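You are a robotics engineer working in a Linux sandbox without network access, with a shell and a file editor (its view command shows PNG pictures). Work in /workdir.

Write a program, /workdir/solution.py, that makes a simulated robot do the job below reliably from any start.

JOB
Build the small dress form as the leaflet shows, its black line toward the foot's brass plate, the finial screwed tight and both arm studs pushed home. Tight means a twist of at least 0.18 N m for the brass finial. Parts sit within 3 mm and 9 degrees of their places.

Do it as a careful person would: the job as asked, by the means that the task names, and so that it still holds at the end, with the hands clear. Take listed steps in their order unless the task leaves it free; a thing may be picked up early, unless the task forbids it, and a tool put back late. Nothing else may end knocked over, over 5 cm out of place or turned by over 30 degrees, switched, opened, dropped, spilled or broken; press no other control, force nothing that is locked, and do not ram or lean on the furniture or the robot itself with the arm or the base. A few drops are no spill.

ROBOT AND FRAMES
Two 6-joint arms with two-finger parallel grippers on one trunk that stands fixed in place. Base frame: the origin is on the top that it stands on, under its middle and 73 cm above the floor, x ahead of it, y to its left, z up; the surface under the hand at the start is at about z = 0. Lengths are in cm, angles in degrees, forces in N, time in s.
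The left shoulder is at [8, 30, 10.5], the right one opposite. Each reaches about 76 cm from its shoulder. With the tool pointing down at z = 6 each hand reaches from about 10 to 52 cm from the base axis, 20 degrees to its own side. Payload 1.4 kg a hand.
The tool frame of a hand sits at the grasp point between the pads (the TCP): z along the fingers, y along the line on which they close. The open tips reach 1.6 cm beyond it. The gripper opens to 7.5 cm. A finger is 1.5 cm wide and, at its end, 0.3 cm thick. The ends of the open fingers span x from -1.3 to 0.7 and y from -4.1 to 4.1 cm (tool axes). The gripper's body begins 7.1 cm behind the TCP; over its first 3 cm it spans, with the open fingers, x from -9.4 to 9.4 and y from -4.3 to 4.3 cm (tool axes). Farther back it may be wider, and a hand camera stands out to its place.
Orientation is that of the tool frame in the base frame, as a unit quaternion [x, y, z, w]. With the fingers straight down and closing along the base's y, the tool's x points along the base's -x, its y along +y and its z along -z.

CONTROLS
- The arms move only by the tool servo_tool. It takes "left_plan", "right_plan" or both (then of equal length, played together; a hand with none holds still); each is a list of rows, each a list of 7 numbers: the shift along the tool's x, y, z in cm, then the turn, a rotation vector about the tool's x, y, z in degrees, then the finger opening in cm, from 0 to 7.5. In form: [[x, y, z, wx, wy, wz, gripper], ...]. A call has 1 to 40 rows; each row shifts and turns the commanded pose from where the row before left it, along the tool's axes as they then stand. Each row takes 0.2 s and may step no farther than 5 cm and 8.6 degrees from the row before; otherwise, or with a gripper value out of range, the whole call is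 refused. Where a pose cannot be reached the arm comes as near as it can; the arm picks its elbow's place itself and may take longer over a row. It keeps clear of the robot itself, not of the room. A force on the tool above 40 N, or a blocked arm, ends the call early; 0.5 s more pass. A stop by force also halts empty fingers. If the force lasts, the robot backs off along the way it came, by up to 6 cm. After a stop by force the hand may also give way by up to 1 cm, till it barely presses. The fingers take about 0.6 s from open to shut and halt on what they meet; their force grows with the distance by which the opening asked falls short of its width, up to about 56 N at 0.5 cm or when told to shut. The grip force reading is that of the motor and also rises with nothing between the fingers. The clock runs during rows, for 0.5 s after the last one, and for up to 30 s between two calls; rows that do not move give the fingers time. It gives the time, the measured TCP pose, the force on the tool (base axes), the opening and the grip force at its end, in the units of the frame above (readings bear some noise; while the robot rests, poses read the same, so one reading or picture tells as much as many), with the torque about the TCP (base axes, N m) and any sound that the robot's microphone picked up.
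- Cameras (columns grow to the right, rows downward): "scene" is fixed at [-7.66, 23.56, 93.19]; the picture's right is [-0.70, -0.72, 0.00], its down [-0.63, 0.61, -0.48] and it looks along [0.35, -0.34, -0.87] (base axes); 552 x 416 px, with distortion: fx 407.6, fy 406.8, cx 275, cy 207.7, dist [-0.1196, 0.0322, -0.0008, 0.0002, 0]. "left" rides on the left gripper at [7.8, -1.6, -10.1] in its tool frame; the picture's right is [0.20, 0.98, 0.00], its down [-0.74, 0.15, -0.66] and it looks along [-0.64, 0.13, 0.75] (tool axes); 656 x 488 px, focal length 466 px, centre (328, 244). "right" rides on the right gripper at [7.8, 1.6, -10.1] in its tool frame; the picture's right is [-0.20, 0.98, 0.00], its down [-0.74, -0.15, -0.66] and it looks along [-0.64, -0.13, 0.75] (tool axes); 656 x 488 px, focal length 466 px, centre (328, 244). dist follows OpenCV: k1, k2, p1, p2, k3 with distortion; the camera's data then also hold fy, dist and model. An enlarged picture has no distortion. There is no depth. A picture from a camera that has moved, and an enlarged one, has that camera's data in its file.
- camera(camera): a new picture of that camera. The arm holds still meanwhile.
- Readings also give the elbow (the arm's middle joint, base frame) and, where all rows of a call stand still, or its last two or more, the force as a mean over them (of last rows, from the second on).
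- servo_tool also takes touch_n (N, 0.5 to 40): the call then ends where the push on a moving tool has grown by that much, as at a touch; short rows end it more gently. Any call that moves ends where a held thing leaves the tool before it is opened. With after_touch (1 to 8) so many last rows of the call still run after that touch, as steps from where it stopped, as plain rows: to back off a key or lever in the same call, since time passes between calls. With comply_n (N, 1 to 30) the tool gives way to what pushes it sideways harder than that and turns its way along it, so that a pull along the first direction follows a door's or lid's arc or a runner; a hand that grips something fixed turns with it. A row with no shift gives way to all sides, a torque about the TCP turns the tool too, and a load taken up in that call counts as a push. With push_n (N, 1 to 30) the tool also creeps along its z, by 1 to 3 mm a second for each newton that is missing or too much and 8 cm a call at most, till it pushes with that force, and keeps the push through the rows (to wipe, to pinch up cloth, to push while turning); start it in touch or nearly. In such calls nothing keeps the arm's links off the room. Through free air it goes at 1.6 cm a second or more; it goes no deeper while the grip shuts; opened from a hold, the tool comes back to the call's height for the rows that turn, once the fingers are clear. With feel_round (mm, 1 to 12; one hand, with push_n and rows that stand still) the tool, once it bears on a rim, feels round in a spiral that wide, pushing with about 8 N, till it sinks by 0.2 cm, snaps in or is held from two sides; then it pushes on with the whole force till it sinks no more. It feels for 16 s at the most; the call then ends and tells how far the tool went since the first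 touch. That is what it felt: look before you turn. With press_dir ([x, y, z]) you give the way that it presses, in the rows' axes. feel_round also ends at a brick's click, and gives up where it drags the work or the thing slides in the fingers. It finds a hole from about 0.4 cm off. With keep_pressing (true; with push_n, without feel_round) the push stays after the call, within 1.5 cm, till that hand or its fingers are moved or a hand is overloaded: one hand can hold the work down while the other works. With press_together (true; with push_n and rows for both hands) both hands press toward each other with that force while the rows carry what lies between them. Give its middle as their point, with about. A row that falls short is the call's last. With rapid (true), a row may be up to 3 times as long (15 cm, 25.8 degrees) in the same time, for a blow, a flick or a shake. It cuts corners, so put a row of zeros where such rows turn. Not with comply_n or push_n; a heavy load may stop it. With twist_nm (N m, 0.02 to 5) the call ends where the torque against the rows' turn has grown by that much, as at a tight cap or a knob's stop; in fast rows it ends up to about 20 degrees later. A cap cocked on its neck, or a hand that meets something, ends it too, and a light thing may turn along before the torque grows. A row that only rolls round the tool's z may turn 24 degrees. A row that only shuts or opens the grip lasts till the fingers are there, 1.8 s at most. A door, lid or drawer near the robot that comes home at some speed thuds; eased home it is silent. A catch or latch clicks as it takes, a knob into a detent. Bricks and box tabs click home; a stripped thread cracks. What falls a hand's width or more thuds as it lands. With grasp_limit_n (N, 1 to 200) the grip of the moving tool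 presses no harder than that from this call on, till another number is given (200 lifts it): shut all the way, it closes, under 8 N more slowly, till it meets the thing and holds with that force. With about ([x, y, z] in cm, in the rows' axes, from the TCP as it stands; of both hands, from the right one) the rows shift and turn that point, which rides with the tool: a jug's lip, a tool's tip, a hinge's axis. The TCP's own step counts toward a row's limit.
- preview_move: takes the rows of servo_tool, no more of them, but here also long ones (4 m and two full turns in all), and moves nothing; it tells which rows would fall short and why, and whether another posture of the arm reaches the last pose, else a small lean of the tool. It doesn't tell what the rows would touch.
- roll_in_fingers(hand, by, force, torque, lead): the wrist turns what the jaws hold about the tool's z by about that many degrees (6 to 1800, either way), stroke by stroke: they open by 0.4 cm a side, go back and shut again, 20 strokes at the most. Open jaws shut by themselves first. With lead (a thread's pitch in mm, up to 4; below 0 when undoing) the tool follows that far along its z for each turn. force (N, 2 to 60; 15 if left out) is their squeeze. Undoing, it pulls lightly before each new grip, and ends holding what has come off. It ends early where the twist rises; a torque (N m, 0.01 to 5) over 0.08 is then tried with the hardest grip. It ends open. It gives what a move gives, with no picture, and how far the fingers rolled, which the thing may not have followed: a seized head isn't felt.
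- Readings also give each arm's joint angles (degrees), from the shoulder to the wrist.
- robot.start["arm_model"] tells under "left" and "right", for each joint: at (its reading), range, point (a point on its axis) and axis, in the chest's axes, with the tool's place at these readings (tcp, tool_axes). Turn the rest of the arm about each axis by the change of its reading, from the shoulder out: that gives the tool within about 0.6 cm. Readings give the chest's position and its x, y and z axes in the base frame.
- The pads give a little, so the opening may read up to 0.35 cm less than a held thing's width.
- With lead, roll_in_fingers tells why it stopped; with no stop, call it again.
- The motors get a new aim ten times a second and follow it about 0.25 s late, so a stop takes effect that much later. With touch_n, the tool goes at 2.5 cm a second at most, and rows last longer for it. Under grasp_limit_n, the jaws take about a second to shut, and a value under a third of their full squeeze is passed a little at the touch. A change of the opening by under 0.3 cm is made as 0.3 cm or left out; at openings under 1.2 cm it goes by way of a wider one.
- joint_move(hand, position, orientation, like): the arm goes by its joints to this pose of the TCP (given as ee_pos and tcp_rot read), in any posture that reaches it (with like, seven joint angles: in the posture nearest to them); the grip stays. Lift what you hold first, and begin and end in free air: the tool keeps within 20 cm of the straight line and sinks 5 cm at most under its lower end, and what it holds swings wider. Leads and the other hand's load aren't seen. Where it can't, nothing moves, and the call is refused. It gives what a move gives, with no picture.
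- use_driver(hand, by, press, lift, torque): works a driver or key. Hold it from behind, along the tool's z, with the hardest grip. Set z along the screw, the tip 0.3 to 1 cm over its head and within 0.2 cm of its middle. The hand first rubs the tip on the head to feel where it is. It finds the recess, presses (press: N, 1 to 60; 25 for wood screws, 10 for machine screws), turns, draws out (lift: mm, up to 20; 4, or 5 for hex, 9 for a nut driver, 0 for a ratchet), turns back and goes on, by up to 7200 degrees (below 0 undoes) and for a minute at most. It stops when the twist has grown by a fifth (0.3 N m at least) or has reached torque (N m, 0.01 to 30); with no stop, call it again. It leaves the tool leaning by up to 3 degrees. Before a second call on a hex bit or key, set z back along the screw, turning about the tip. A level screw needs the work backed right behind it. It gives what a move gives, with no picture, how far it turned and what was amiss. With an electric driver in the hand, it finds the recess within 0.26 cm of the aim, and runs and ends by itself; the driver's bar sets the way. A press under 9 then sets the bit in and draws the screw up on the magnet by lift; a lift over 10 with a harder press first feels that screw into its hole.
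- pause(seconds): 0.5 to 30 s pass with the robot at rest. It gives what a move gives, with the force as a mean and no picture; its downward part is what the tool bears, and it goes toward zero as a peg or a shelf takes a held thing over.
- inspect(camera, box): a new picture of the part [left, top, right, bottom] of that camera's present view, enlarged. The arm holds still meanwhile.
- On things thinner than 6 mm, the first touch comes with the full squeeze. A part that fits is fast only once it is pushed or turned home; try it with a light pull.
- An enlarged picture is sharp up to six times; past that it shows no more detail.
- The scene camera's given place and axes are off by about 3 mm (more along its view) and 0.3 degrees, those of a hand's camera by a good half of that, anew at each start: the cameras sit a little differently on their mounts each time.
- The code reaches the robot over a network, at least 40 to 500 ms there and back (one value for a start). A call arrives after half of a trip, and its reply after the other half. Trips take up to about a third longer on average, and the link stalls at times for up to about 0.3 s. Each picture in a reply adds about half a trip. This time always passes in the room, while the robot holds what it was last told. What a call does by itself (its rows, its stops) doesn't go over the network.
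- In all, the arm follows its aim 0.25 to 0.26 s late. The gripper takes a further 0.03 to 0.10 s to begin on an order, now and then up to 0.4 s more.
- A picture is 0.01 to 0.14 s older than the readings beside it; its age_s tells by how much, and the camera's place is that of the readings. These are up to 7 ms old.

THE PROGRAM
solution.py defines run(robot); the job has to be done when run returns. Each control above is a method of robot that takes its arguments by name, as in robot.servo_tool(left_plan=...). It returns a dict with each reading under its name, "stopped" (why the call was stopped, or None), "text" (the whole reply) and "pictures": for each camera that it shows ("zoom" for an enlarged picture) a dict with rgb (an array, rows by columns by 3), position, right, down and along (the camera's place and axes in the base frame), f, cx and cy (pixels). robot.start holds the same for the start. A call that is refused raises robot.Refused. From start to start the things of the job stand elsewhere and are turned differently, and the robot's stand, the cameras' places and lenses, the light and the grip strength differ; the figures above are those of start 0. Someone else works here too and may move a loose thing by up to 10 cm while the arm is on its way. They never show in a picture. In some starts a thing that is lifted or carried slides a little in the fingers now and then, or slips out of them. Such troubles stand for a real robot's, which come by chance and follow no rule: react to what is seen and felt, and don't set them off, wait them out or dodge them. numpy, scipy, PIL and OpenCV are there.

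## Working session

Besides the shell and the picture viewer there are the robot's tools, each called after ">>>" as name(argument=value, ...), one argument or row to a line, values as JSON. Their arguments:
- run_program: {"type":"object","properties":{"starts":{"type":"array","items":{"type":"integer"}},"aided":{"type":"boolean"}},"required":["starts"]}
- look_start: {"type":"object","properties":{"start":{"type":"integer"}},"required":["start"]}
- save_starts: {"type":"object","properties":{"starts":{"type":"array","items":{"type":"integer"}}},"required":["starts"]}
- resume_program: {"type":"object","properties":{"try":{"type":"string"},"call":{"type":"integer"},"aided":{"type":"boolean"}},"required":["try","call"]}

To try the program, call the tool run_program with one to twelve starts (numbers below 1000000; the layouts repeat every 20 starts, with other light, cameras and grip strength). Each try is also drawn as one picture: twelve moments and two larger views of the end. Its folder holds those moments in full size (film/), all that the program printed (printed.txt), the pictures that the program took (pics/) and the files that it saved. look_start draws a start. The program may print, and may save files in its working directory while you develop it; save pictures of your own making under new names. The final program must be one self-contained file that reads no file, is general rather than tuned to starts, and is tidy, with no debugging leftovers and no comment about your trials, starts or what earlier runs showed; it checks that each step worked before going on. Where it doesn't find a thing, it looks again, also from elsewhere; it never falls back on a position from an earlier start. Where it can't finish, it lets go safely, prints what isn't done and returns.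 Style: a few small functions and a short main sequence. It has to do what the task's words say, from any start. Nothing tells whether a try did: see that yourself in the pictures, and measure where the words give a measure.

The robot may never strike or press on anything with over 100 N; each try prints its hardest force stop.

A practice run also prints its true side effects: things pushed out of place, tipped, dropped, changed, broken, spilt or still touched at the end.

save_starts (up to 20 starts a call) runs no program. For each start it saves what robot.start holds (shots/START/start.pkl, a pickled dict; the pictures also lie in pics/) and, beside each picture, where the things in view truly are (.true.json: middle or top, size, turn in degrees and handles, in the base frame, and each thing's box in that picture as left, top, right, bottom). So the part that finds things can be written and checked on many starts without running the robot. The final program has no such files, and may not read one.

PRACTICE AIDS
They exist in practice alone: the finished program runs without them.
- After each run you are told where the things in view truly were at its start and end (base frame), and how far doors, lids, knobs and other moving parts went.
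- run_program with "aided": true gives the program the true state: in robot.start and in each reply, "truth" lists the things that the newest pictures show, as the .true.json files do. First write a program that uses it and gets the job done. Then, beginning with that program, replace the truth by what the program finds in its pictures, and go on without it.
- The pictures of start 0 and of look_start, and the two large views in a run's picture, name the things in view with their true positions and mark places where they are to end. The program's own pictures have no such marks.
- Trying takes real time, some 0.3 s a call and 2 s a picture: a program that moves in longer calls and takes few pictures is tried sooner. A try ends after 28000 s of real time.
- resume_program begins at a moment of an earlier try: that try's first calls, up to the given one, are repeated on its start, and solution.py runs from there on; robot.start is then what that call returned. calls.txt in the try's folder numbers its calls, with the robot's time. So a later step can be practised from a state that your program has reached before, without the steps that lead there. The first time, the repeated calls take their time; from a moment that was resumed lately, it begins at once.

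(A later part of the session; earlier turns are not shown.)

>>> run_program(
  starts=[186,190,192,181,184,185,191,195,196,197,198,187],
)

```text
start 186: the program ran to its end; ended at 2897 s after 2131 calls; force stops 0; side effects: none; picture: runs/054_start186/film.png
truly, at the start (base frame, cm): black foot middle [33.3, 13.4, 1.7], turned -73.0 degrees; column middle [32.0, -12.0, 13.5], turned -90.0 degrees; turned stem middle [35.8, 0.0, 1.9], turned 169.0 degrees; hem plate middle [10.8, 11.1, 0.4], turned -137.0 degrees; hip section middle [51.5, 43.2, 1.8], turned 142.0 degrees; waist section middle [14.2, -14.1, 1.6], turned 105.0 degrees; rib section middle [47.7, 13.3, 1.0], turned -12.0 degrees; bust section middle [18.0, 22.6, 1.3], turned -52.0 degrees; shoulder section middle [28.3, 36.4, 1.7], turned -163.0 degrees; neck section middle [41.8, -17.4, 0.9], turned -55.0 degrees; neck plate middle [33.2, -31.9, 0.4], turned 100.0 degrees; arm stud middle [25.1, -10.1, 4.0], turned 90.0 degrees; arm stud middle [25.2, -13.9, 4.0], turned 90.0 degrees; brass finial middle [41.4, -2.7, 1.4], turned 65.0 degrees; parts holder middle [29.0, -12.0, 2.5], turned -90.0 degrees; dress form leaflet middle [63.5, 10.7, 13.3], turned -91.0 degrees
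truly, at the end (base frame, cm): black foot middle [19.8, 1.9, 1.7], turned -74.0 degrees; hem plate middle [19.8, 1.9, 8.0], turned -72.0 degrees; hip section middle [20.0, 2.0, 10.2], turned -73.0 degrees; waist section middle [19.8, 1.9, 13.6], turned -73.0 degrees; rib section middle [19.6, 1.9, 16.2], turned -73.0 degrees; bust section middle [19.4, 1.8, 18.4], turned -73.0 degrees; shoulder section middle [19.6, 1.8, 21.4], turned -73.0 degrees; neck section middle [19.8, 1.9, 24.0], turned -59.0 degrees; neck plate middle [19.8, 1.9, 25.2], turned 125.0 degrees; arm stud middle [18.7, 5.5, 21.0], turned 17.0 degrees; arm stud middle [20.9, -1.8, 21.0], turned -165.0 degrees; brass finial middle [19.8, 1.9, 27.0], turned 11.0 degrees
The dress form is built.

start 190: the program ran to its end; ended at 3428 s after 2806 calls; force stops 0; side effects: none; picture: runs/054_start190/film.png
truly, at the start (base frame, cm): black foot middle [44.3, 10.8, 1.7], turned -153.0 degrees; column middle [29.0, -5.0, 13.5], turned -135.0 degrees; turned stem middle [8.6, 4.7, 1.9], turned -72.0 degrees; hem plate middle [33.1, 23.3, 0.4], turned 47.0 degrees; hip section middle [42.4, 33.3, 1.8], turned -53.0 degrees; waist section middle [17.8, -11.5, 1.6], turned 42.0 degrees; rib section middle [24.8, 13.7, 1.0], turned -18.0 degrees; bust section middle [30.1, 51.4, 1.3], turned -95.0 degrees; shoulder section middle [60.3, 21.2, 1.7], turned -22.0 degrees; neck section middle [39.0, -2.6, 0.9], turned 108.0 degrees; neck plate middle [16.3, 1.2, 0.4], turned -1.0 degrees; arm stud middle [25.5, 1.2, 4.0], turned 45.0 degrees; arm stud middle [22.9, -1.5, 4.0], turned 45.0 degrees; brass finial middle [31.7, -21.3, 1.4], turned -42.0 degrees; parts holder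 middle [26.9, -2.8, 2.5], turned -135.0 degrees; dress form leaflet middle [58.9, -3.6, 13.3], turned -136.0 degrees
truly, at the end (base frame, cm): black foot middle [32.0, 12.5, 1.7], turned 117.0 degrees; turned stem middle [32.1, 12.6, 5.7], turned -1.0 degrees; hem plate middle [32.2, 12.5, 8.0], turned -64.0 degrees; hip section middle [32.1, 12.5, 10.2], turned 116.0 degrees; waist section middle [32.3, 12.6, 13.5], turned 116.0 degrees; rib section middle [32.6, 12.7, 16.1], turned 116.0 degrees; bust section middle [32.9, 12.8, 18.4], turned 116.0 degrees; shoulder section middle [32.8, 12.8, 21.4], turned 116.0 degrees; neck section middle [32.7, 12.8, 24.0], turned 43.0 degrees; neck plate middle [32.8, 12.8, 25.2], turned -130.0 degrees; arm stud middle [31.0, 16.2, 21.0], turned -154.0 degrees; arm stud middle [34.3, 9.3, 21.0], turned 26.0 degrees; brass finial middle [32.8, 12.8, 27.0], turned -106.0 degrees
   ! left 1445.90 ['heard: thud', 'stopped in row 15 (left hand): the held thing left the tool; the commanded pose is now the measured one']
TROUBLE 1 1096 1446.80 left arm: stopped in row 15 (left hand): the held thing left the tool; the commanded pose is now the measured one < thread join travel play
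found again neck plate [15.6  17.17  0.  ] 0.00
   ! left 2943.90 ['heard: thud']
TROUBLE 2 2436 2956.40 cannot see how far stud 2 is in < fit_stud stands_out
TROUBLE 3 2456 2983.00 the stud 2 is not where it was < fit_stud press_studs face_hole sight_stud
found again stud 2 [25.65 22.61  2.8 ] 180.00
Cannot see whether the form stands quite upright.
The dress form is built.

start 192: the program ran to its end; ended at 3161 s after 2275 calls; force stops 0; side effects: none; picture: runs/054_start192/film.png
truly, at the start (base frame, cm): black foot middle [35.2, 14.7, 1.7], turned 12.0 degrees; column middle [34.4, -7.4, 13.5], turned -125.0 degrees; turned stem middle [43.7, -8.8, 1.9], turned -120.0 degrees; hem plate middle [26.9, 35.9, 0.4], turned -135.0 degrees; hip section middle [46.5, 49.8, 1.8], turned -153.0 degrees; waist section middle [60.0, -18.9, 1.6], turned -76.0 degrees; rib section middle [40.7, 29.9, 1.0], turned 76.0 degrees; bust section middle [9.7, 45.8, 1.3], turned -166.0 degrees; shoulder section middle [23.3, 47.7, 1.7], turned -140.0 degrees; neck section middle [30.4, -16.9, 0.9], turned -128.0 degrees; neck plate middle [16.8, 2.2, 0.4], turned -129.0 degrees; arm stud middle [29.9, -2.0, 4.0], turned 55.0 degrees; arm stud middle [27.8, -5.1, 4.0], turned 55.0 degrees; brass finial middle [19.9, -16.9, 1.4], turned -141.0 degrees; parts holder middle [32.0, -5.7, 2.5], turned -125.0 degrees; dress form leaflet middle [64.1, 15.3, 13.3], turned -89.0 degrees
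truly, at the end (base frame, cm): black foot middle [20.2, 2.2, 1.7], turned -75.0 degrees; turned stem middle [20.2, 2.1, 5.7], turned -147.0 degrees; hem plate middle [20.2, 2.1, 8.0], turned 107.0 degrees; hip section middle [20.4, 2.2, 10.2], turned -75.0 degrees; waist section middle [20.3, 2.2, 13.6], turned -75.0 degrees; rib section middle [20.1, 2.1, 16.1], turned -75.0 degrees; bust section middle [19.8, 2.1, 18.4], turned -75.0 degrees; shoulder section middle [20.1, 2.2, 21.4], turned -75.0 degrees; neck section middle [20.2, 2.2, 24.0], turned -6.0 degrees; neck plate middle [20.3, 2.2, 25.2], turned -163.0 degrees; arm stud middle [19.2, 5.9, 21.0], turned -165.0 degrees; arm stud middle [21.2, -1.5, 21.1], turned 15.0 degrees; brass finial middle [20.2, 2.2, 27.0], turned 146.0 degrees
The dress form is built.

start 181: the program ran to its end; ended at 2912 s after 2352 calls; force stops 0; side effects: none; picture: runs/054_start181/film.png
truly, at the start (base frame, cm): black foot middle [23.5, -0.2, 1.7], turned 37.0 degrees; column middle [36.8, -18.4, 13.5], turned -94.0 degrees; turned stem middle [18.8, -41.2, 1.9], turned 47.0 degrees; hem plate middle [25.4, 28.4, 0.4], turned -61.0 degrees; hip section middle [39.5, 23.0, 1.8], turned 55.0 degrees; waist section middle [40.6, -46.6, 1.6], turned -55.0 degrees; rib section middle [38.4, -2.7, 1.0], turned -101.0 degrees; bust section middle [24.9, 40.4, 1.3], turned -142.0 degrees; shoulder section middle [44.8, 7.7, 1.7], turned -112.0 degrees; neck section middle [30.3, -33.5, 0.9], turned -107.0 degrees; neck plate middle [64.5, -34.4, 0.4], turned -150.0 degrees; arm stud middle [30.1, -16.1, 4.0], turned 86.0 degrees; brass finial middle [17.9, -20.4, 1.4], turned 10.0 degrees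; parts holder middle [33.8, -18.2, 2.5], turned -94.0 degrees; dress form leaflet middle [64.0, -4.1, 13.3], turned -89.0 degrees
truly, at the end (base frame, cm): black foot middle [20.0, -0.2, 1.7], turned 79.0 degrees; turned stem middle [20.0, -0.2, 5.7], turned -95.0 degrees; hem plate middle [20.0, -0.2, 8.0], turned -100.0 degrees; hip section middle [19.8, -0.2, 10.1], turned 80.0 degrees; waist section middle [19.9, -0.2, 13.5], turned 82.0 degrees; rib section middle [20.1, -0.2, 16.1], turned 78.0 degrees; bust section middle [20.3, -0.3, 18.4], turned 78.0 degrees; shoulder section middle [20.1, -0.2, 21.4], turned 79.0 degrees; neck section middle [19.9, -0.2, 24.0], turned -79.0 degrees; neck plate middle [19.9, -0.1, 25.2], turned -68.0 degrees; arm stud middle [20.7, 3.6, 21.0], turned 167.0 degrees; arm stud middle [19.2, -4.0, 21.0], turned 144.0 degrees; brass finial middle [20.0, -0.2, 27.0], turned -91.0 degrees
TROUBLE 1 467 706.10 the hip is not where it was < thread fetch find_line locate
found again hip [47.37 21.65  0.  ] 0.00
The dress form is built.

start 184: the program ran to its end; ended at 3587 s after 2347 calls; force stops 0; side effects: none; picture: runs/054_start184/film.png
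truly, at the start (base frame, cm): black foot middle [32.3, -12.3, 1.7], turned 0.0 degrees; column middle [40.6, -32.3, 13.5], turned -104.0 degrees; turned stem middle [23.6, -38.2, 1.9], turned 118.0 degrees; hem plate middle [14.4, -2.0, 0.4], turned -63.0 degrees; hip section middle [46.9, 5.4, 1.8], turned 61.0 degrees; waist section middle [43.5, -47.4, 1.6], turned -129.0 degrees; rib section middle [47.0, -11.5, 1.0], turned 152.0 degrees; bust section middle [27.8, 2.1, 1.3], turned 160.0 degrees; shoulder section middle [35.5, 11.7, 1.7], turned -5.0 degrees; neck section middle [58.6, -45.5, 0.9], turned 167.0 degrees; arm stud middle [34.4, -28.8, 4.0], turned 78.0 degrees; brass finial middle [51.7, -32.1, 1.4], turned -81.0 degrees; parts holder middle [37.7, -31.5, 2.5], turned -104.0 degrees; dress form leaflet middle [64.4, -7.7, 13.3], turned -90.0 degrees
truly, at the end (base frame, cm): black foot middle [27.2, -0.4, 1.7], turned -72.0 degrees; turned stem middle [27.2, -0.3, 5.7], turned -130.0 degrees; hem plate middle [27.2, -0.3, 8.0], turned -72.0 degrees; hip section middle [27.4, -0.3, 10.2], turned -73.0 degrees; waist section middle [27.2, -0.3, 13.6], turned -74.0 degrees; rib section middle [27.0, -0.4, 16.2], turned -73.0 degrees; bust section middle [26.8, -0.5, 18.4], turned -73.0 degrees; shoulder section middle [27.0, -0.4, 21.4], turned -73.0 degrees; neck section middle [27.2, -0.3, 24.0], turned -143.0 degrees; neck plate middle [27.2, -0.3, 25.2], turned 57.0 degrees; arm stud middle [26.0, 3.3, 21.1], turned -163.0 degrees; brass finial middle [27.2, -0.3, 27.0], turned -23.0 degrees; parts holder middle [38.1, -31.2, 2.5], turned -106.0 degrees
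The dress form is built.

start 185: the program ran to its end; ended at 1135 s after 488 calls; force stops 0; side effects: none; picture: runs/054_start185/film.png
truly, at the start (base frame, cm): black foot middle [24.7, 0.1, 1.7], turned 162.0 degrees; column middle [36.3, -17.1, 13.5], turned -80.0 degrees; turned stem middle [29.0, -31.7, 1.9], turned -159.0 degrees; hem plate middle [32.5, 20.7, 0.4], turned 53.0 degrees; hip section middle [47.5, 38.6, 1.8], turned -56.0 degrees; waist section middle [43.4, -29.4, 1.6], turned -1.0 degrees; rib section middle [16.2, 14.5, 1.0], turned 43.0 degrees; bust section middle [44.4, 25.3, 1.3], turned -170.0 degrees; shoulder section middle [23.8, 35.7, 1.7], turned 167.0 degrees; neck section middle [10.3, -0.6, 0.9], turned 43.0 degrees; neck plate middle [25.9, -41.4, 0.4], turned 64.0 degrees; arm stud middle [29.2, -16.4, 4.0], turned 99.0 degrees; brass finial middle [39.6, -39.4, 1.4], turned 172.0 degrees; parts holder middle [33.3, -17.6, 2.5], turned -80.0 degrees; dress form leaflet middle [63.1, 1.9, 13.3], turned -93.0 degrees
truly, at the end (base frame, cm): black foot middle [25.6, 1.7, 1.7], turned 78.0 degrees; column middle [27.0, -12.6, 1.1], turned 57.0 degrees; turned stem middle [29.0, -31.7, 1.9], turned -159.0 degrees; hem plate middle [32.5, 20.7, 0.4], turned 53.0 degrees; hip section middle [47.5, 38.6, 1.8], turned -56.0 degrees; waist section middle [43.4, -29.4, 1.6], turned -1.0 degrees; rib section middle [16.2, 14.5, 1.0], turned 43.0 degrees; bust section middle [44.4, 25.3, 1.3], turned -170.0 degrees; shoulder section middle [23.8, 35.7, 1.7], turned 167.0 degrees; neck plate middle [25.9, -41.4, 0.4], turned 64.0 degrees; arm stud middle [29.6, -17.1, 4.0], turned 66.0 degrees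; brass finial middle [39.6, -39.4, 1.4], turned 172.0 degrees
   ! left 368.80 ['stopped in row 8 (left hand): the held thing left the tool; the commanded pose is now the measured one']
TROUBLE 1 204 369.50 left arm: stopped in row 8 (left hand): the held thing left the tool; the commanded pose is now the measured one < set_column join mate settle play
TROUBLE 2 342 765.60 cannot find the column < recover find_again
TROUBLE 3 353 779.50 the column is not where it was < stand_up look_over
TROUBLE 4 480 1126.90 cannot find the column < recover find_again
Stopped: cannot find the column. Not done: set the column, thread the stem, thread the hem plate, thread the hip, thread the waist, thread the rib, thread the bust, thread the shoulder, thread the neck, thread the neck plate, start the finial, tighten the finial, push stud 1 home, push stud 2 home, leave the holder at its place, stand the form upright.

start 191: the program ran to its end; ended at 573 s after 418 calls; force stops 0; side effects: fm column is still touched; picture: runs/054_start191/film.png
truly, at the start (base frame, cm): black foot middle [36.5, 17.0, 1.7], turned -89.0 degrees; column middle [47.1, -5.1, 13.5], turned -98.0 degrees; turned stem middle [26.7, -25.4, 1.9], turned -101.0 degrees; hem plate middle [22.4, 17.3, 0.4], turned 108.0 degrees; hip section middle [49.2, 52.7, 1.8], turned -162.0 degrees; waist section middle [48.0, -21.8, 1.6], turned 171.0 degrees; rib section middle [19.9, 35.6, 1.0], turned 61.0 degrees; bust section middle [33.9, 40.2, 1.3], turned -23.0 degrees; shoulder section middle [46.1, 41.7, 1.7], turned 97.0 degrees; neck section middle [23.5, -13.2, 0.9], turned 89.0 degrees; neck plate middle [25.9, -3.4, 0.4], turned -57.0 degrees; arm stud middle [40.6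, -2.2, 4.0], turned 82.0 degrees; arm stud middle [40.1, -5.9, 4.0], turned 82.0 degrees; brass finial middle [23.7, 6.9, 1.4], turned -129.0 degrees; dress form leaflet middle [62.6, 19.4, 13.3], turned -90.0 degrees; parts holder middle [44.1, -4.6, 2.5], turned -98.0 degrees
truly, at the end (base frame, cm): black foot middle [17.3, -4.4, 1.7], turned -108.0 degrees; column middle [32.5, -41.5, 48.0], turned 160.0 degrees; turned stem middle [26.7, -25.4, 1.9], turned -101.0 degrees; hem plate middle [22.4, 17.3, 0.4], turned 108.0 degrees; hip section middle [49.2, 52.7, 1.8], turned -162.0 degrees; waist section middle [48.0, -21.8, 1.6], turned 171.0 degrees; rib section middle [19.9, 35.6, 1.0], turned 61.0 degrees; bust section middle [33.9, 40.2, 1.3], turned -23.0 degrees; shoulder section middle [46.1, 41.7, 1.7], turned 97.0 degrees; neck section middle [23.5, -13.2, 0.9], turned 89.0 degrees; neck plate middle [34.4, -19.9, 0.4], turned 79.0 degrees; arm stud middle [41.3, -1.6, 4.0], turned 137.0 degrees; arm stud middle [40.7, -5.3, 4.0], turned 13.0 degrees; brass finial middle [23.7, 6.9, 1.4], turned -129.0 degrees
TROUBLE 1 263 410.90 the right arm cannot reach along that line < set_column join mate settle go course
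TROUBLE 2 299 455.60 the right arm cannot reach along that line < set_column join mate go course
TROUBLE 3 333 496.00 the right arm cannot reach along that line < set_column join mate go course
TROUBLE 4 366 534.20 the right arm cannot reach along that line < set_column join mate go course
TROUBLE 5 378 545.90 the right arm does not reach there < set_column join travel
TROUBLE 6 388 551.50 the right arm does not reach there < set_column join travel
TROUBLE 7 398 557.50 the right arm does not reach there < set_column join travel
TROUBLE 8 408 563.30 the right arm does not reach there < set_column join travel
Stopped: the right arm does not reach there. Not done: set the column, thread the stem, thread the hem plate, thread the hip, thread the waist, thread the rib, thread the bust, thread the shoulder, thread the neck, thread the neck plate, start the finial, tighten the finial, push stud 1 home, push stud 2 home, leave the holder at its place, stand the form upright.

start 195: the program ran to its end; ended at 2652 s after 2377 calls; force stops 0; side effects: none; picture: runs/054_start195/film.png
truly, at the start (base frame, cm): black foot middle [21.0, -6.6, 1.7], turned -151.0 degrees; column middle [37.9, -24.6, 13.5], turned -86.0 degrees; turned stem middle [26.9, 12.9, 1.9], turned -149.0 degrees; hem plate middle [13.6, 13.2, 0.4], turned -117.0 degrees; hip section middle [45.9, 23.2, 1.8], turned -112.0 degrees; waist section middle [22.4, -35.4, 1.6], turned -77.0 degrees; rib section middle [48.0, -3.3, 1.0], turned 73.0 degrees; bust section middle [23.1, 36.6, 1.3], turned 62.0 degrees; shoulder section middle [39.5, 13.4, 1.7], turned -4.0 degrees; neck section middle [39.2, 4.2, 0.9], turned -74.0 degrees; neck plate middle [47.9, -21.2,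 0.4], turned -15.0 degrees; arm stud middle [30.9, -23.2, 4.0], turned 94.0 degrees; arm stud middle [31.2, -26.9, 4.0], turned 94.0 degrees; brass finial middle [33.7, -5.0, 1.4], turned -60.0 degrees; parts holder middle [34.9, -24.8, 2.5], turned -86.0 degrees; dress form leaflet middle [63.5, -3.8, 13.3], turned -90.0 degrees
truly, at the end (base frame, cm): black foot middle [17.7, -2.8, 1.7], turned -111.0 degrees; turned stem middle [17.7, -2.8, 5.7], turned 118.0 degrees; hem plate middle [17.8, -2.8, 8.0], turned 71.0 degrees; hip section middle [17.9, -2.8, 10.1], turned -109.0 degrees; waist section middle [17.8, -2.7, 13.5], turned -110.0 degrees; rib section middle [17.6, -2.7, 16.1], turned -110.0 degrees; bust section middle [17.4, -2.6, 18.4], turned -111.0 degrees; shoulder section middle [17.6, -2.7, 21.4], turned -110.0 degrees; neck section middle [17.8, -2.7, 24.0], turned -70.0 degrees; neck plate middle [17.7, -2.8, 25.2], turned 79.0 degrees; arm stud middle [19.1, 0.8, 21.0], turned 160.0 degrees; arm stud middle [16.5, -6.3, 21.0], turned 160.0 degrees; brass finial middle [17.7, -2.8, 27.0], turned -179.0 degrees; parts holder middle [35.4, -25.0, 2.5], turned -88.0 degrees
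The dress form is built.

start 196: the program ran to its end; ended at 2712 s after 2365 calls; force stops 0; side effects: none; picture: runs/054_start196/film.png
truly, at the start (base frame, cm): black foot middle [32.1, -12.8, 1.7], turned 92.0 degrees; column middle [37.1, -39.3, 13.5], turned -86.0 degrees; turned stem middle [35.1, -65.3, 1.9], turned 125.0 degrees; hem plate middle [21.3, -40.7, 0.4], turned 121.0 degrees; hip section middle [15.4, -17.7, 1.8], turned 163.0 degrees; waist section middle [5.4, -51.2, 1.6], turned 141.0 degrees; rib section middle [37.8, -26.1, 1.0], turned -126.0 degrees; bust section middle [22.9, 12.9, 1.3], turned 145.0 degrees; shoulder section middle [38.2, 1.0, 1.7], turned 60.0 degrees; neck section middle [35.6, -52.0, 0.9], turned -48.0 degrees; neck plate middle [41.7, -48.8, 0.4], turned 62.0 degrees; arm stud middle [30.1, -37.9, 4.0], turned 94.0 degrees; brass finial middle [43.9, -38.6, 1.4], turned 120.0 degrees; parts holder middle [34.1, -39.5, 2.5], turned -86.0 degrees
truly, at the end (base frame, cm): black foot middle [22.4, -1.9, 1.7], turned 77.0 degrees; hem plate middle [22.5, -1.9, 8.0], turned -102.0 degrees; hip section middle [22.3, -1.9, 10.1], turned 76.0 degrees; waist section middle [22.4, -1.9, 13.5], turned 76.0 degrees; rib section middle [22.6, -1.9, 16.1], turned 75.0 degrees; bust section middle [22.8, -2.0, 18.4], turned 75.0 degrees; shoulder section middle [22.6, -1.9, 21.4], turned 76.0 degrees; neck section middle [22.4, -1.9, 24.0], turned -4.0 degrees; neck plate middle [22.4, -1.9, 25.2], turned 60.0 degrees; arm stud middle [23.3, 1.8, 21.0], turned -13.0 degrees; arm stud middle [21.5, -5.6, 21.0], turned -11.0 degrees; brass finial middle [22.4, -1.9, 27.0], turned 100.0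 degrees; parts holder middle [33.8, -39.8, 2.5], turned -87.0 degrees
   ! right 445.00 ['stopped in row 8 (right hand): the arm was blocked (hand on something outside); the commanded pose is now the measured one']
TROUBLE 1 272 445.00 right arm: stopped in row 8 (right hand): the arm was blocked (hand on something outside); the commanded pose is now the measured one < set_column seat_load lower go play
The dress form is built.

start 197: the program ran to its end; ended at 2774 s after 2363 calls; force stops 0; side effects: none; picture: runs/054_start197/film.png
truly, at the start (base frame, cm): black foot middle [37.9, -5.8, 1.7], turned -106.0 degrees; column middle [36.4, -27.3, 13.5], turned -108.0 degrees; turned stem middle [46.9, -22.8, 1.9], turned -77.0 degrees; hem plate middle [16.8, -8.0, 0.4], turned -35.0 degrees; hip section middle [51.8, 36.3, 1.8], turned 86.0 degrees; waist section middle [41.3, -42.5, 1.6], turned -106.0 degrees; rib section middle [27.5, 13.6, 1.0], turned -175.0 degrees; bust section middle [14.5, 14.9, 1.3], turned -129.0 degrees; shoulder section middle [39.4, 22.4, 1.7], turned -74.0 degrees; neck section middle [48.5, -45.7, 0.9], turned 139.0 degrees; neck plate middle [22.0, -46.9, 0.4], turned 80.0 degrees; arm stud middle [30.5, -23.5, 4.0], turned 72.0 degrees; brass finial middle [50.2, -11.6, 1.4], turned -29.0 degrees; parts holder middle [33.6, -26.4, 2.5], turned -108.0 degrees; dress form leaflet middle [63.7, -5.1, 13.3], turned -90.0 degrees
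truly, at the end (base frame, cm): black foot middle [27.0, 0.1, 1.7], turned -107.0 degrees; hem plate middle [27.0, 0.0, 8.0], turned -109.0 degrees; hip section middle [27.2, 0.0, 10.1], turned -109.0 degrees; waist section middle [27.1, 0.0, 13.5], turned -111.0 degrees; rib section middle [26.8, 0.1, 16.1], turned -108.0 degrees; bust section middle [26.6, 0.2, 18.4], turned -109.0 degrees; shoulder section middle [26.9, 0.1, 21.4], turned -109.0 degrees; neck section middle [27.0, 0.1, 24.0], turned 165.0 degrees; neck plate middle [27.0, 0.1, 25.2], turned 112.0 degrees; arm stud middle [28.2, 3.7, 21.0], turned 161.0 degrees; arm stud middle [25.8, -3.5, 21.0], turned -19.0 degrees; brass finial middle [27.0, 0.1, 27.0], turned -101.0 degrees; parts holder middle [33.9, -25.7, 2.5], turned -115.0 degrees
The dress form is built.

start 198: the program ran to its end; ended at 2484 s after 2245 calls; force stops 0; side effects: none; picture: runs/054_start198/film.png
truly, at the start (base frame, cm): black foot middle [18.3, -7.7, 1.7], turned -122.0 degrees; column middle [44.5, -15.5, 13.5], turned -63.0 degrees; turned stem middle [32.3, 0.3, 1.9], turned 105.0 degrees; hem plate middle [26.6, 14.1, 0.4], turned -95.0 degrees; hip section middle [43.2, 33.4, 1.8], turned 95.0 degrees; waist section middle [17.1, -25.9, 1.6], turned -27.0 degrees; rib section middle [45.0, 2.3, 1.0], turned -45.0 degrees; bust section middle [28.7, 33.8, 1.3], turned -20.0 degrees; shoulder section middle [44.9, 20.1, 1.7], turned 58.0 degrees; neck section middle [38.0, -48.6, 0.9], turned -133.0 degrees; neck plate middle [36.5, -35.6, 0.4], turned -23.0 degrees; arm stud middle [37.5, -16.9, 4.0], turned 117.0 degrees; arm stud middle [39.2, -20.2, 4.0], turned 117.0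 degrees; brass finial middle [59.1, -37.7, 1.4], turned 146.0 degrees; parts holder middle [41.8, -16.8, 2.5], turned -63.0 degrees; dress form leaflet middle [63.2, 0.7, 13.3], turned -91.0 degrees
truly, at the end (base frame, cm): black foot middle [18.3, -4.5, 1.7], turned -90.0 degrees; hem plate middle [18.4, -4.4, 8.0], turned -89.0 degrees; hip section middle [18.5, -4.5, 10.1], turned -89.0 degrees; waist section middle [18.3, -4.5, 13.5], turned -89.0 degrees; rib section middle [18.1, -4.5, 16.1], turned -89.0 degrees; bust section middle [17.9, -4.5, 18.4], turned -89.0 degrees; shoulder section middle [18.1, -4.4, 21.4], turned -89.0 degrees; neck section middle [18.3, -4.4, 24.0], turned -83.0 degrees; neck plate middle [18.3, -4.4, 25.2], turned 100.0 degrees; arm stud middle [18.2, -0.6, 21.0], turned -179.0 degrees; arm stud middle [18.4, -8.2, 21.0], turned 1.0 degrees; brass finial middle [18.3, -4.4, 27.0], turned 142.0 degrees
TROUBLE 1 238 333.90 the stem is not where it was < thread fetch take close_on locate
found again stem [28.19  6.85  0.  ] 0.00
The dress form is built.

start 187: the program ran to its end; ended at 2626 s after 2347 calls; force stops 0; side effects: none; picture: runs/054_start187/film.png
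truly, at the start (base frame, cm): black foot middle [35.1, 9.3, 1.7], turned 178.0 degrees; column middle [42.1, -4.9, 13.5], turned -85.0 degrees; turned stem middle [33.4, 29.1, 1.9], turned -134.0 degrees; hem plate middle [4.2, 15.2, 0.4], turned 164.0 degrees; hip section middle [22.2, 18.7, 1.8], turned -98.0 degrees; waist section middle [19.0, -29.3, 1.6], turned 149.0 degrees; rib section middle [23.4, -1.2, 1.0], turned -87.0 degrees; bust section middle [24.7, 40.5, 1.3], turned 33.0 degrees; shoulder section middle [35.9, 37.7, 1.7], turned 48.0 degrees; neck section middle [33.3, -17.8, 0.9], turned 18.0 degrees; neck plate middle [26.2, -11.6, 0.4], turned -130.0 degrees; arm stud middle [35.2, -3.7, 4.0], turned 95.0 degrees; arm stud middle [35.5, -7.4, 4.0], turned 95.0 degrees; brass finial middle [49.6, -18.7, 1.4], turned 76.0 degrees; parts holder middle [39.1, -5.2, 2.5], turned -85.0 degrees; dress form leaflet middle [59.1, 9.4, 13.3], turned -91.0 degrees
truly, at the end (base frame, cm): black foot middle [22.1, 2.2, 1.7], turned -104.0 degrees; hem plate middle [22.1, 2.1, 8.0], turned 75.0 degrees; hip section middle [22.3, 2.1, 10.1], turned -105.0 degrees; waist section middle [22.1, 2.2, 13.5], turned -103.0 degrees; rib section middle [21.9, 2.2, 16.1], turned -103.0 degrees; bust section middle [21.7, 2.2, 18.4], turned -104.0 degrees; shoulder section middle [22.0, 2.2, 21.4], turned -104.0 degrees; neck section middle [22.1, 2.2, 24.0], turned 24.0 degrees; neck plate middle [22.1, 2.2, 25.2], turned 150.0 degrees; arm stud middle [23.0, 5.9, 21.0], turned 167.0 degrees; arm stud middle [21.2, -1.5, 21.0], turned -9.0 degrees; brass finial middle [22.1, 2.2, 27.0], turned 19.0 degrees
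The dress form is built.
```

```bash
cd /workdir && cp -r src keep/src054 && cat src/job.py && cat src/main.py
```

```text
# ---------------------------------------------------------------- fitting parts together

SWUNG = ("hem plate", "hip", "waist")
SWING = swing(-11)


def mate(arm, mouth, inward, side, lean=(10, 9), begin=(0.5, 0.4), play=0.0, push=3.5, shove=2.0):
    """Start a square peg in its slot: lean one corner in, slide it into the slot's corner and straighten.

    inward is 1 when the arm holds the peg and -1 when it holds the slot; play is how far the other part gives."""
    corner = inward * np.array(side)
    leaning = np.multiply(lean, [-side[1], side[0]])

    def leg(slide, share, height, down, across=(0, 0), twist=0.0, rows=3):
        tool = mouth @ pose([*(slide * corner), height], turn([*(share * leaning), twist])) @ inv(arm.hold)
        force = mouth[:3, :3] @ [*(shove * corner * across), -push * down]
        return tool, np.r_[force, np.cross(tool[:3, :3] @ arm.hold[:3, 3], force) / 100], rows

    near, far = -np.array(begin), play + 0.3
    arm.settle(leg(near, 1, 2 - inward / 2, 0)[0], leg(near, 1, 1.15 - 0.55 * inward, 0)[0])
    for legs in ([leg(near, 1, 0, 0, rows=5), leg(near, 1, 0, 1, rows=2)],
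                 [leg(far, 1, -0.1, 1, (0.7, 0.7), rows=8)],
                 [leg(far, 1, -0.2, 1, (1, 0), 3), leg(far, 1, -0.3, 1, (0, 1), -3), leg(far, 1, -0.3, 1, (0.4, 0.4))],
                 [leg(play, 0.4, -0.4, 1, (0.3, 0.3), 2), leg(play / 2, 0, -0.7, 1, twist=-2), leg(0, 0, -1.4, 1)]):
        arm.go(*legs)
        dev_log("  mate", (inv(mouth) @ arm.tool @ arm.hold)[:3, 3], rotvec(inv(mouth) @ arm.tool @ arm.hold), quiet=True)  #dev
    return -(inv(mouth) @ arm.tool @ arm.hold)[2, 3]


def corners_in_reach(arm, mouth, grasp):
    """The corners toward which the arm can lean a part over a mouth, easiest first, with its poses and room to spare."""
    sides = np.array([(1, 1), (-1, -1), (1, -1), (-1, 1)])
    leaning = mouth @ pose([0, 0, 1], turn(11 * np.c_[-sides[:, 1], sides[:, 0], np.zeros(4)])) @ grasp
    q, reach = arm.joints(leaning)
    room = arm.room(q, 1.0, ("column", *company(arm.places, "foot")), low=True, alone=True)
    reach = np.where(room > 0.3, reach, reach.clip(max=0))
    order = np.argsort(-reach)[:max((reach > 6).sum(), 1)]
    return sides[order], [mouth @ up(2) @ grasp, *leaning[order]], reach.max()


def join(arm, mouth, inward, *earlier, **how):
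    """Line the load up with a thing's mouth and start it there, trying each corner in turn."""
    hover = mouth @ up(2 - inward / 2) @ inv(arm.hold)
    rest(arm.other)
    arm.travel(up(1.5) @ hover)
    sides, tools, _ = corners_in_reach(arm, mouth, inv(arm.hold))
    dev_log("join", arm.hand, arm.held, sides.tolist(), _, quiet=True)  #dev
    vantage([arm.other], *watching(arm, mouth, tools))
    for attempt in range(10):
        arm.go((hover, 0, 5))
        found = line_up(arm, mouth, *earlier)
        started = mate(arm, found, inward, sides[attempt % len(sides)], **how) > 0.7
        if arm.held == "neck plate" or arm.held == "column" and started:
            found = line_up(arm, mouth, *earlier)
            x, y, depth = (found - arm.tool @ arm.hold)[:3, 3]
            started = depth > 0.27 and np.hypot(x, y) < 1.2
            dev_log("seen in", arm.held, x, y, depth, quiet=True)  #dev
        if started:
            dev_log("joined", arm.held, attempt, quiet=True)  #dev
            return found
    raise Trouble(f"the {arm.held} does not go on")


def swing_back(arm):
    """Let the threaded part pivot in a light grip, so that the gripper's body will pass beside the column."""
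    arm.jaws(0, 10)
    arm.go((arm.aim @ SWING, 0, 8))
    arm.hold = inv(SWING) @ arm.hold


def lower(arm, seat, push=3.0):
    """Slide the load down to its seat, rocking it where it binds."""
    before = np.inf
    for _ in range(12):
        height = (arm.tool @ arm.hold - seat)[2, 3]
        dev_log("  lower", (inv(seat) @ arm.tool @ arm.hold)[:3, 3], rotvec(inv(seat) @ arm.tool @ arm.hold), quiet=True)  #dev
        if height < 0.7 and before <= 4:
            return
        goal, rock = max(height - 4, 0), 2.5 * (height > before - 0.5)
        ways = [(rock, 0, 0), (0, rock, rock), (-rock, 0, 0), (0, -rock, -rock)] * bool(rock) + [(0, 0, 0)]
        force = (0, 0, -push if goal == 0 else -1)
        arm.go(*[(seat @ pose([0, 0, goal], turn(way)) @ inv(arm.hold), force, 3 if rock else 8) for way in ways])
        before = height
    raise Trouble(f"the {arm.held} does not slide down to its seat")


def build_grips(cell, name, foot, thorough=True):
    """The grips with which an arm can put a part on the form; thorough also asks how well the other arm could watch."""
    if name == "column":
        slants = [(tilt, 0, height) for tilt, height in ((58, 4.6), (58, 7), (66, 6.5), (66, 9), (76, 9), (76, 12))]
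        stages, opening = [1.4, 3.4, 9], 4.5
    else:
        slants = [(55, 0, 3.3) if name == "stem" else (45, 0.15 if "plate" in name else 0.3, None)]
        stages, opening = [SEATS[name], (SEATS[name] + 26) / 2, 26, 29.5], opening_for(name)
    grips, mouth = [], foot @ up(3.38 if name == "column" else 25.4)
    for arm in cell.arms:
        for rank, (tilt, behind, height) in enumerate(slants):
            grasps = np.array([grasp_of(name, heading, tilt, 0, behind, height) for heading in headings_of(name)])
            tools = foot @ up(np.array(stages)) @ grasps[:, None]
            if name in SWUNG:
                tools[:, :2] = tools[:, :2] @ SWING
            tools = np.concatenate([tools, backed(tools[:, :1], 4)], 1)
            costs = strain(arm, tools, opening, (name, *company(cell.places, "foot")))
            if name in ROUND:
                costs[costs.argsort()[1:]] = np.inf
            for grasp, cost in zip(grasps[costs < np.inf], costs[costs < np.inf]):
                _, leaning, spare = corners_in_reach(arm, mouth, grasp)
                watched = outlook(arm.other, *watching(arm, mouth, leaning))[0] if thorough else 0
                cost += max(1 - spare / 20, 0) + np.clip(watched - 4, 0, 6) / 2
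                grips.append(Grip(arm, grasp, opening, 2 * cost + rank / 2))
    return grips


def fetch(cell, name, grips=None):
    """Take a part with a grip for building, after handing it over the table to where that is possible."""
    for arm in cell.arms:
        if arm.held == name:
            return arm
    turns, grips = symmetries(name), grips or build_grips(cell, name, cell.places["foot"])
    if not grips:
        raise OutOfReach(f"no arm can put the {name} on the form")

    def costs(spots):
        places = (spots[:, None] @ turns).reshape(-1, 4, 4)
        return np.array([grip_cost(grip, name, places).reshape(len(spots), -1) for grip in grips])

    if "holder" in company(cell.places, name):
        present(cell, name, table_grips(cell, name) if name in STUDS else grips)
    for _ in range(2):
        sure = name not in LINED or find_line(cell, name)
        bring(cell, name, lambda spots: costs(spots).min((0, 2)))
        if sure:
            break
    else:
        raise Trouble(f"cannot make out the black line of the {name}")
    here = costs(cell.places[name][None])[:, 0]
    grip, by = np.unravel_index(here.argmin(), here.shape)
    cell.places[name] = cell.places[name] @ turns[by]
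    take(grips[grip], name)
    checkpoint(cell, "took " + name)  #dev
    return grips[grip].arm


def seat_load(arm, seat, opening):
    """Lower the load to its seat and let go; take hold again if the camera shows it hanging above."""
    name, place = arm.held, arm.places["foot"] @ up(SEATS[arm.held])
    for _ in range(3):
        lower(arm, seat)
        let_go(arm, opening, place)
        arm.go((backed(arm.aim, 4), 0, 5))
        view = arm.look()
        found = fit([view], MESHES[name], [seat], 1.5, (0.25, 0.25, 0.6, 1.5, 1.5, 3), (name,))
        dev_fit(view, name, found)  #dev
        dev_log("seated", NF[0], name, found.score, (found.pose - seat)[:3, 3], quiet=True)  #dev
        if found.score < 0.45 or (found.pose - seat)[2, 3] < 0.8:
            return
        arm.go((backed(arm.aim, -4), 0, 5))
        arm.places[name] = found.pose
        shut_on(arm, name)
    raise Trouble(f"the {name} does not stay on its seat")


def look_ahead(arm, mouth):
    """Yields a view of a mouth from a little way back, as it is out of the picture from right above."""
    tool = mouth @ inv(arm.hold)
    across = tool[:3, 1]
    tools = np.array([nudge(tool, mouth[:3, 3], np.r_[np.cross([0, 0, back], across), 13 * across]) for back in (8, 10, 6)])
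    rest(arm.other)
    for tool in tools[arm.fits(tools)][:1]:
        arm.travel(tool)
        yield arm.look()


def set_column(cell):
    if "column" in company(cell.places, "foot"):
        return
    arm, mouth = fetch(cell, "column"), cell.places["foot"] @ up(3.38)
    mouth = join(arm, mouth, 1, *look_ahead(arm, mouth))
    seat_load(arm, pose(mouth[:3, 3], rot(2, heading_of(mouth))) @ up(SEATS["column"] - 3.38), 4.5)


def thread(cell, name):
    if name in company(cell.places, "foot"):
        return
    arm, foot = fetch(cell, name), cell.places["foot"]
    begin = (0.35, 0.3) if name in ROUND else (0.3, 0.12)
    mouth = join(arm, foot @ up(25.4), -1, lean=(9, 7), begin=begin, play=1.2, push=3, shove=1.2)
    seat = pose([*foot[:2, 3], mouth[2, 3] - 25.4 + SEATS[name]], foot[:3, :3])
    rest(arm.other)
    if name in SWUNG:
        lower(arm, up(21 - SEATS[name]) @ seat, 0)
        swing_back(arm)
    seat_load(arm, seat, opening_for(name))


# ---------------------------------------------------------------- the building site

@contextmanager
def supposing(cell, foot, without=()):
    """For planning: the form stands finished on this foot, and only the given loose parts are gone from the table."""
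    real = dict(cell.places)
    cell.places.update({"foot": foot, **{name: foot @ up(SEATS[name]) for name in ("column", *without)}})
    try:
        yield
    finally:
        cell.places.clear()
        cell.places.update(real)


def site_costs(cell, foot):
    """How awkward the steps of the job would be, one after the other, with the foot at this place."""
    racked = cell.places["column"] @ symmetries("column")
    with supposing(cell, foot, LOOSE):
        holes = stud_holes(cell).values()
        yield sum(best_presser(arm, hole).cost for arm, hole in zip(cell.arms, holes))
        for name in ("shoulder", "hem plate", "stem", "finial"):
            yield min((grip.cost for grip in build_grips(cell, name, foot, False)), default=np.inf)
        yield min((grip_cost(grip, "column", racked).min() for grip in build_grips(cell, "column", foot, False)),
                  default=np.inf)
        yield sum(min(grip.cost for grip in starting_grips(cell, hole)) for hole in holes)
        yield sum(taking_cost(cell, name) - 1 for name in STUDS)
        yield 40 / max(len(orbit_of(arm, cell.places["finial"])) + 0.1 for arm in cell.arms)
        yield 3 * min(grip.cost for grip in build_grips(cell, "shoulder", foot))
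    ends = apply(foot, [(0, 0, 1), (0, 0, 27)])
    hidden = near_sight_lines(cell.scene.eye, ends, MAST[:, :3], MAST[:, 3] + 2).any(0) | ~cell.scene.frames(ends, 20)
    yield 3 * hidden.any()


def in_the_way(cell, name, site, spots):
    """For each spot of a loose part, infinite if it is on the site or could not be taken beside the form."""
    near = np.linalg.norm((spots - site)[:, :2, 3], axis=1) - BLOCKS[name][0][2] - 6.8
    with supposing(cell, site, [other for other in LOOSE if SEATS[other] < SEATS[name]]):
        costs = taking_costs(cell, name, spots)
    return np.where((near > 1.2) & (costs < 4), 0, np.inf)


def choose_site(cell):
    """The place for the foot at which both arms get at the form best, with few parts to be cleared away."""
    foot, options = cell.places["foot"], []
    moving = np.array([taking_cost(cell, name) for name in LOOSE]).clip(max=8)
    grid = np.mgrid[18:43:2, -14:15:2, 60:121:6].reshape(3, -1).T
    for x, y, heading in grid[np.abs((grid - (26, 0, 90)) / (1, 1, 4)).sum(1).argsort()]:
        site = upright((x, y, 0), heading + 180 * (abs(wrap(heading - heading_of(foot))) > 90))
        if free_space(cell.places, site[:3, 3], ("foot", *LOOSE)) > 8.2:
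            crowd = np.array([free_space({name: cell.places[name]}, site[:3, 3]) for name in LOOSE])
            total = 0.5 * moving[crowd < 9].sum() + 0.2 * (crowd < 12).sum()
            for cost in site_costs(cell, site):
                total += cost
                if total > min((option[0] for option in options), default=1e3):
                    break
            else:
                options.append((total, site))
    if not options:
        raise OutOfReach("there is no place where the arms can build the form")
    dev_log("site", options[-1][0], options[-1][1][:2, 3], heading_of(options[-1][1]), quiet=True)  #dev
    return options[-1][1]


def astray(place, most_shift, most_angle, spots):
    shift, angle = gap(place, spots)
    return np.where((shift < most_shift) & (angle < most_angle), 0, np.inf)


def place_foot(cell):
    site = choose_site(cell)
    for name in LOOSE:
        place = cell.places[name]
        if in_the_way(cell, name, site, place[None])[0] and (gap(site, place)[0] < 20 or taking_cost(cell, name) < np.inf):
            bring(cell, name, lambda spots: in_the_way(cell, name, site, spots) + (16 - gap(site, spots)[0]).clip(0) / 6)
    bring(cell, "foot", partial(astray, site, 1.2, 4), [site])


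def return_holder(cell):
    targets = cell.holder_place @ upright(RANDOM.uniform(-1.2, 1.2, (30, 3)), RANDOM.uniform(-7, 7, 30))
    bring(cell, "holder", partial(astray, cell.holder_place, 3.2, 18), targets)


# ---------------------------------------------------------------- the finished form

MOST_LEAN = 1.8


def lean_of(cell):
    """How far the finial stands beside the foot's axis, by the scene camera; None if that cannot be made out."""
    points = apply(cell.places["foot"], [(0, 0, 27), (5, 0, 1), (-5, 0, 1), (0, 5, 1), (0, -5, 1)])
    for arm in cell.arms:
        stand_aside(arm, cell.scene.eye, points)
    view, shifts = cell.overview(points[:3]), []
    for group in ({"foot": cell.places["foot"]}, crown(cell.places)):
        place = next(iter(group.values()))
        mesh = joined({name: inv(place) @ at for name, at in group.items()})
        found = fit([view], mesh, [place], 2.5, (1, 1, 0.02, 0.5, 0.5, 3), (*group, "column"))
        dev_log("lean", found.score, found.seen, (found.pose - place)[:3, 3], quiet=True)  #dev
        if found.score < 0.3:
            return None
        shifts.append((found.pose - place)[:3, 3] * [1, 1, 0])
    lean, sight = shifts[1] - shifts[0], unit(points[0] - view.eye)
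    if sight[2] > -0.35:
        across = unit(np.cross(sight, [0, 0, 1]))
        lean = across * (lean @ across)
    return lean if np.linalg.norm(lean) < MOST_LEAN else None


def straighten(cell):
    """The column has play in the foot and can stay leaning; stand it upright by the finial."""
    for attempt in range(5):
        lean, finial = lean_of(cell), cell.places["finial"]
        if lean is None:
            return print("Cannot see whether the form stands quite upright.")
        if np.linalg.norm(lean) < 0.32 + 0.05 * attempt:
            return
        arm, grasps = go_to_finial(cell)
        axis, grasp = sweep_back(arm, finial, grasps), grasps[len(grasps) // 2]
        arm.go(*[(axis @ grasp, 0, 1) for grasp in grasps[:len(grasps) // 2]])
        arm.settle(up(0.5) @ axis @ grasp, axis @ grasp, 0.2)
        arm.jaws(0, 15)
        goal = pose(-lean) @ arm.tool
        for _ in range(2):
            arm.go((goal, 0, 6))
            arm.trim()
        arm.jaws(3.2)
        arm.jaws(5.5)
        arm.go((backed(arm.aim, 4), 0, 4))
    raise Trouble("the form does not stay upright")


# ---------------------------------------------------------------- the whole job

def keep_track(cell):
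    """Notice the loose things at whose places the scene camera shows bare table."""
    view = View(cell.robot.camera(camera="scene")["pictures"]["scene"], cell.blocked)
    for name in ("holder", *LOOSE):
        if name in cell.places and cell.places[name][2, 3] < 0.6:
            _, y, a, b, _, _, top = BLOCKS[name][0]
            inside, around = (apply(cell.places[name], ring(z, share * a, share * b, 2) + [0, y, 0])
                              for z, share in ((top, 0.7), (0, 2.2)))
            inside, around = inside[view.shows(inside, (name,))], around[view.shows(around)]
            if min(len(inside), len(around)) > 12:
                tints = [np.median(tint(sample(view.rgb, view.project(points))), 0) for points in (inside, around)]
                if np.linalg.norm((tints[0] - tints[1]) / TINT_SPREAD) < 0.5:
                    dev_log("gone", name, tints[0] - tints[1])  #dev
                    find_again(cell, name)


def put_aside(cell, arm):
    """Set the load down at the easiest free spot, the right way up if that can be done; the column is laid flat."""
    name, grip = arm.held, Grip(arm, inv(arm.hold), opening_for(arm.held), 0)
    for pitch in (90,) if name == "column" else (*PITCHES[name], 35, 125):
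        spots = free_spots(cell, name, pitch, 1000)
        costs = putting_cost(grip, name, spots) + gap(arm.tool, spots)[0] / 50
        if costs.min(initial=np.inf) < np.inf:
            if pitch:
                cell.fallen.add(name)
            return set_down(grip, spots[costs.argmin()])
    raise OutOfReach(f"no place to put the {name} down")


def come_clear(arm):
    """After a mishap, draw the hand back from whatever it stands at; a threaded load goes up off the column."""
    arm.anchor()
    if arm.held in SEATS:
        x, y, z = (inv(arm.places["foot"]) @ arm.tool @ arm.hold)[:3, 3]
        top = 4 if np.hypot(x, y) > 3 or arm.held == "column" else 27.5
        arm.go((up(max(top + 1 - z, 0)) @ arm.aim, 0, int(2 * (top - z))))
    elif arm.room(arm.q[None])[0] < 1:
        if not arm.held and arm.width > 0.5:
            arm.jaws(arm.width + 1.5)
        ways = np.array([backed(arm.aim, 4), up(4) @ arm.aim, up(2) @ backed(arm.aim, 3)])
        q, reach = arm.joints(ways)
        with suppress(OutOfReach):
            arm.go((ways[np.argmax(arm.room(q) + reach.clip(max=0))], 0, 6))


def note_drop(cell, arm):
    """Take note of a load that has left the fingers; returns it in a list if it has to be looked for."""
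    name, load, foot = arm.held, arm.tool @ arm.hold, cell.places.get("foot")
    arm.held, arm.weight = None, 0.0
    if name in SEATS and name != "finial":
        x, y, z = (inv(foot) @ load)[:3, 3]
        if np.hypot(x, y) < 1.5 and z < (2.8 if name == "column" else 24.8):
            cell.places[name] = foot @ up(SEATS[name])
            return []
    put(cell.places, arm.load, settled(name, load))
    cell.fallen.add(name)
    return [name]


def recover(cell, trouble):
    """Free the hands and find what has been lost, so that the step can begin anew."""
    lost = [trouble.name] if isinstance(trouble, Lost) else []
    for arm in cell.arms:
        if arm.held:
            arm.jaws(0)
        if arm.held and arm.width < 0.5:
            lost = [name for name in lost if name != arm.held] + note_drop(cell, arm)
        come_clear(arm)
    for arm in cell.arms:
        if arm.held and arm.held != "column":
            lost = [name for name in lost if name != arm.held]
            check_hold(arm)
            put_aside(cell, arm)
    for name in dict.fromkeys(lost):
        if name in cell.places:
            find_again(cell, name)


def persist(cell, step, *names):
    """Carry out a step. After a mishap put things in order and begin it again; for lack of room, with smaller margins."""
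    trouble, leeway, patience = None, 0.0, 8
    while patience > 0:
        cell.left.leeway = cell.right.leeway = leeway
        try:
            if trouble:
                recover(cell, trouble)
            keep_track(cell)
            for name in sorted(cell.fallen):
                stand_up(cell, name)
            return step(cell, *names)
        except Exception as error:
            trouble, leeway = error, min(leeway + 0.25 * isinstance(error, OutOfReach), 1)
            patience -= 3 if isinstance(error, Missing) else 1
            dev_trouble(cell, trouble)  #dev
    raise Trouble(str(trouble))


def withdraw(cell):
    """Put down whatever the hands hold and fold the arms back."""
    with suppress(Trouble):
        for arm in cell.arms:
            come_clear(arm)
            if arm.held:
                put_aside(cell, arm)
    for arm in cell.arms:
        with suppress(Trouble):
            rest(arm)


STEPS = {
    "find the parts": (survey,),
    "place the foot": (place_foot,),
    "set the column": (set_column,),
    **{f"thread the {name}": (thread, name) for name in list(SEATS)[1:-1]},
    "start the finial": (start_finial,),
    "tighten the finial": (tighten_finial,),
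    **{f"push {name} home": (fit_stud, name) for name in STUDS},
    "leave the holder at its place": (return_holder,),
    "stand the form upright": (straighten,),
}


def run(robot):
    cell, todo = Cell(robot), dict(STEPS)
    cell = start(robot); todo = {k: v for k, v in todo.items() if k not in cell.__dict__.setdefault("done", [])}  #dev
    try:
        for title, step in list(todo.items()):
            persist(cell, *step)
            del todo[title]
            cell.done.append(title); checkpoint(cell, "%02d" % len(cell.done))  #dev
        print("The dress form is built.")
    except Trouble as trouble:
        print(f"Stopped: {trouble}. Not done: {', '.join(todo)}.")
    withdraw(cell)
    dev_end(cell)  #dev
```

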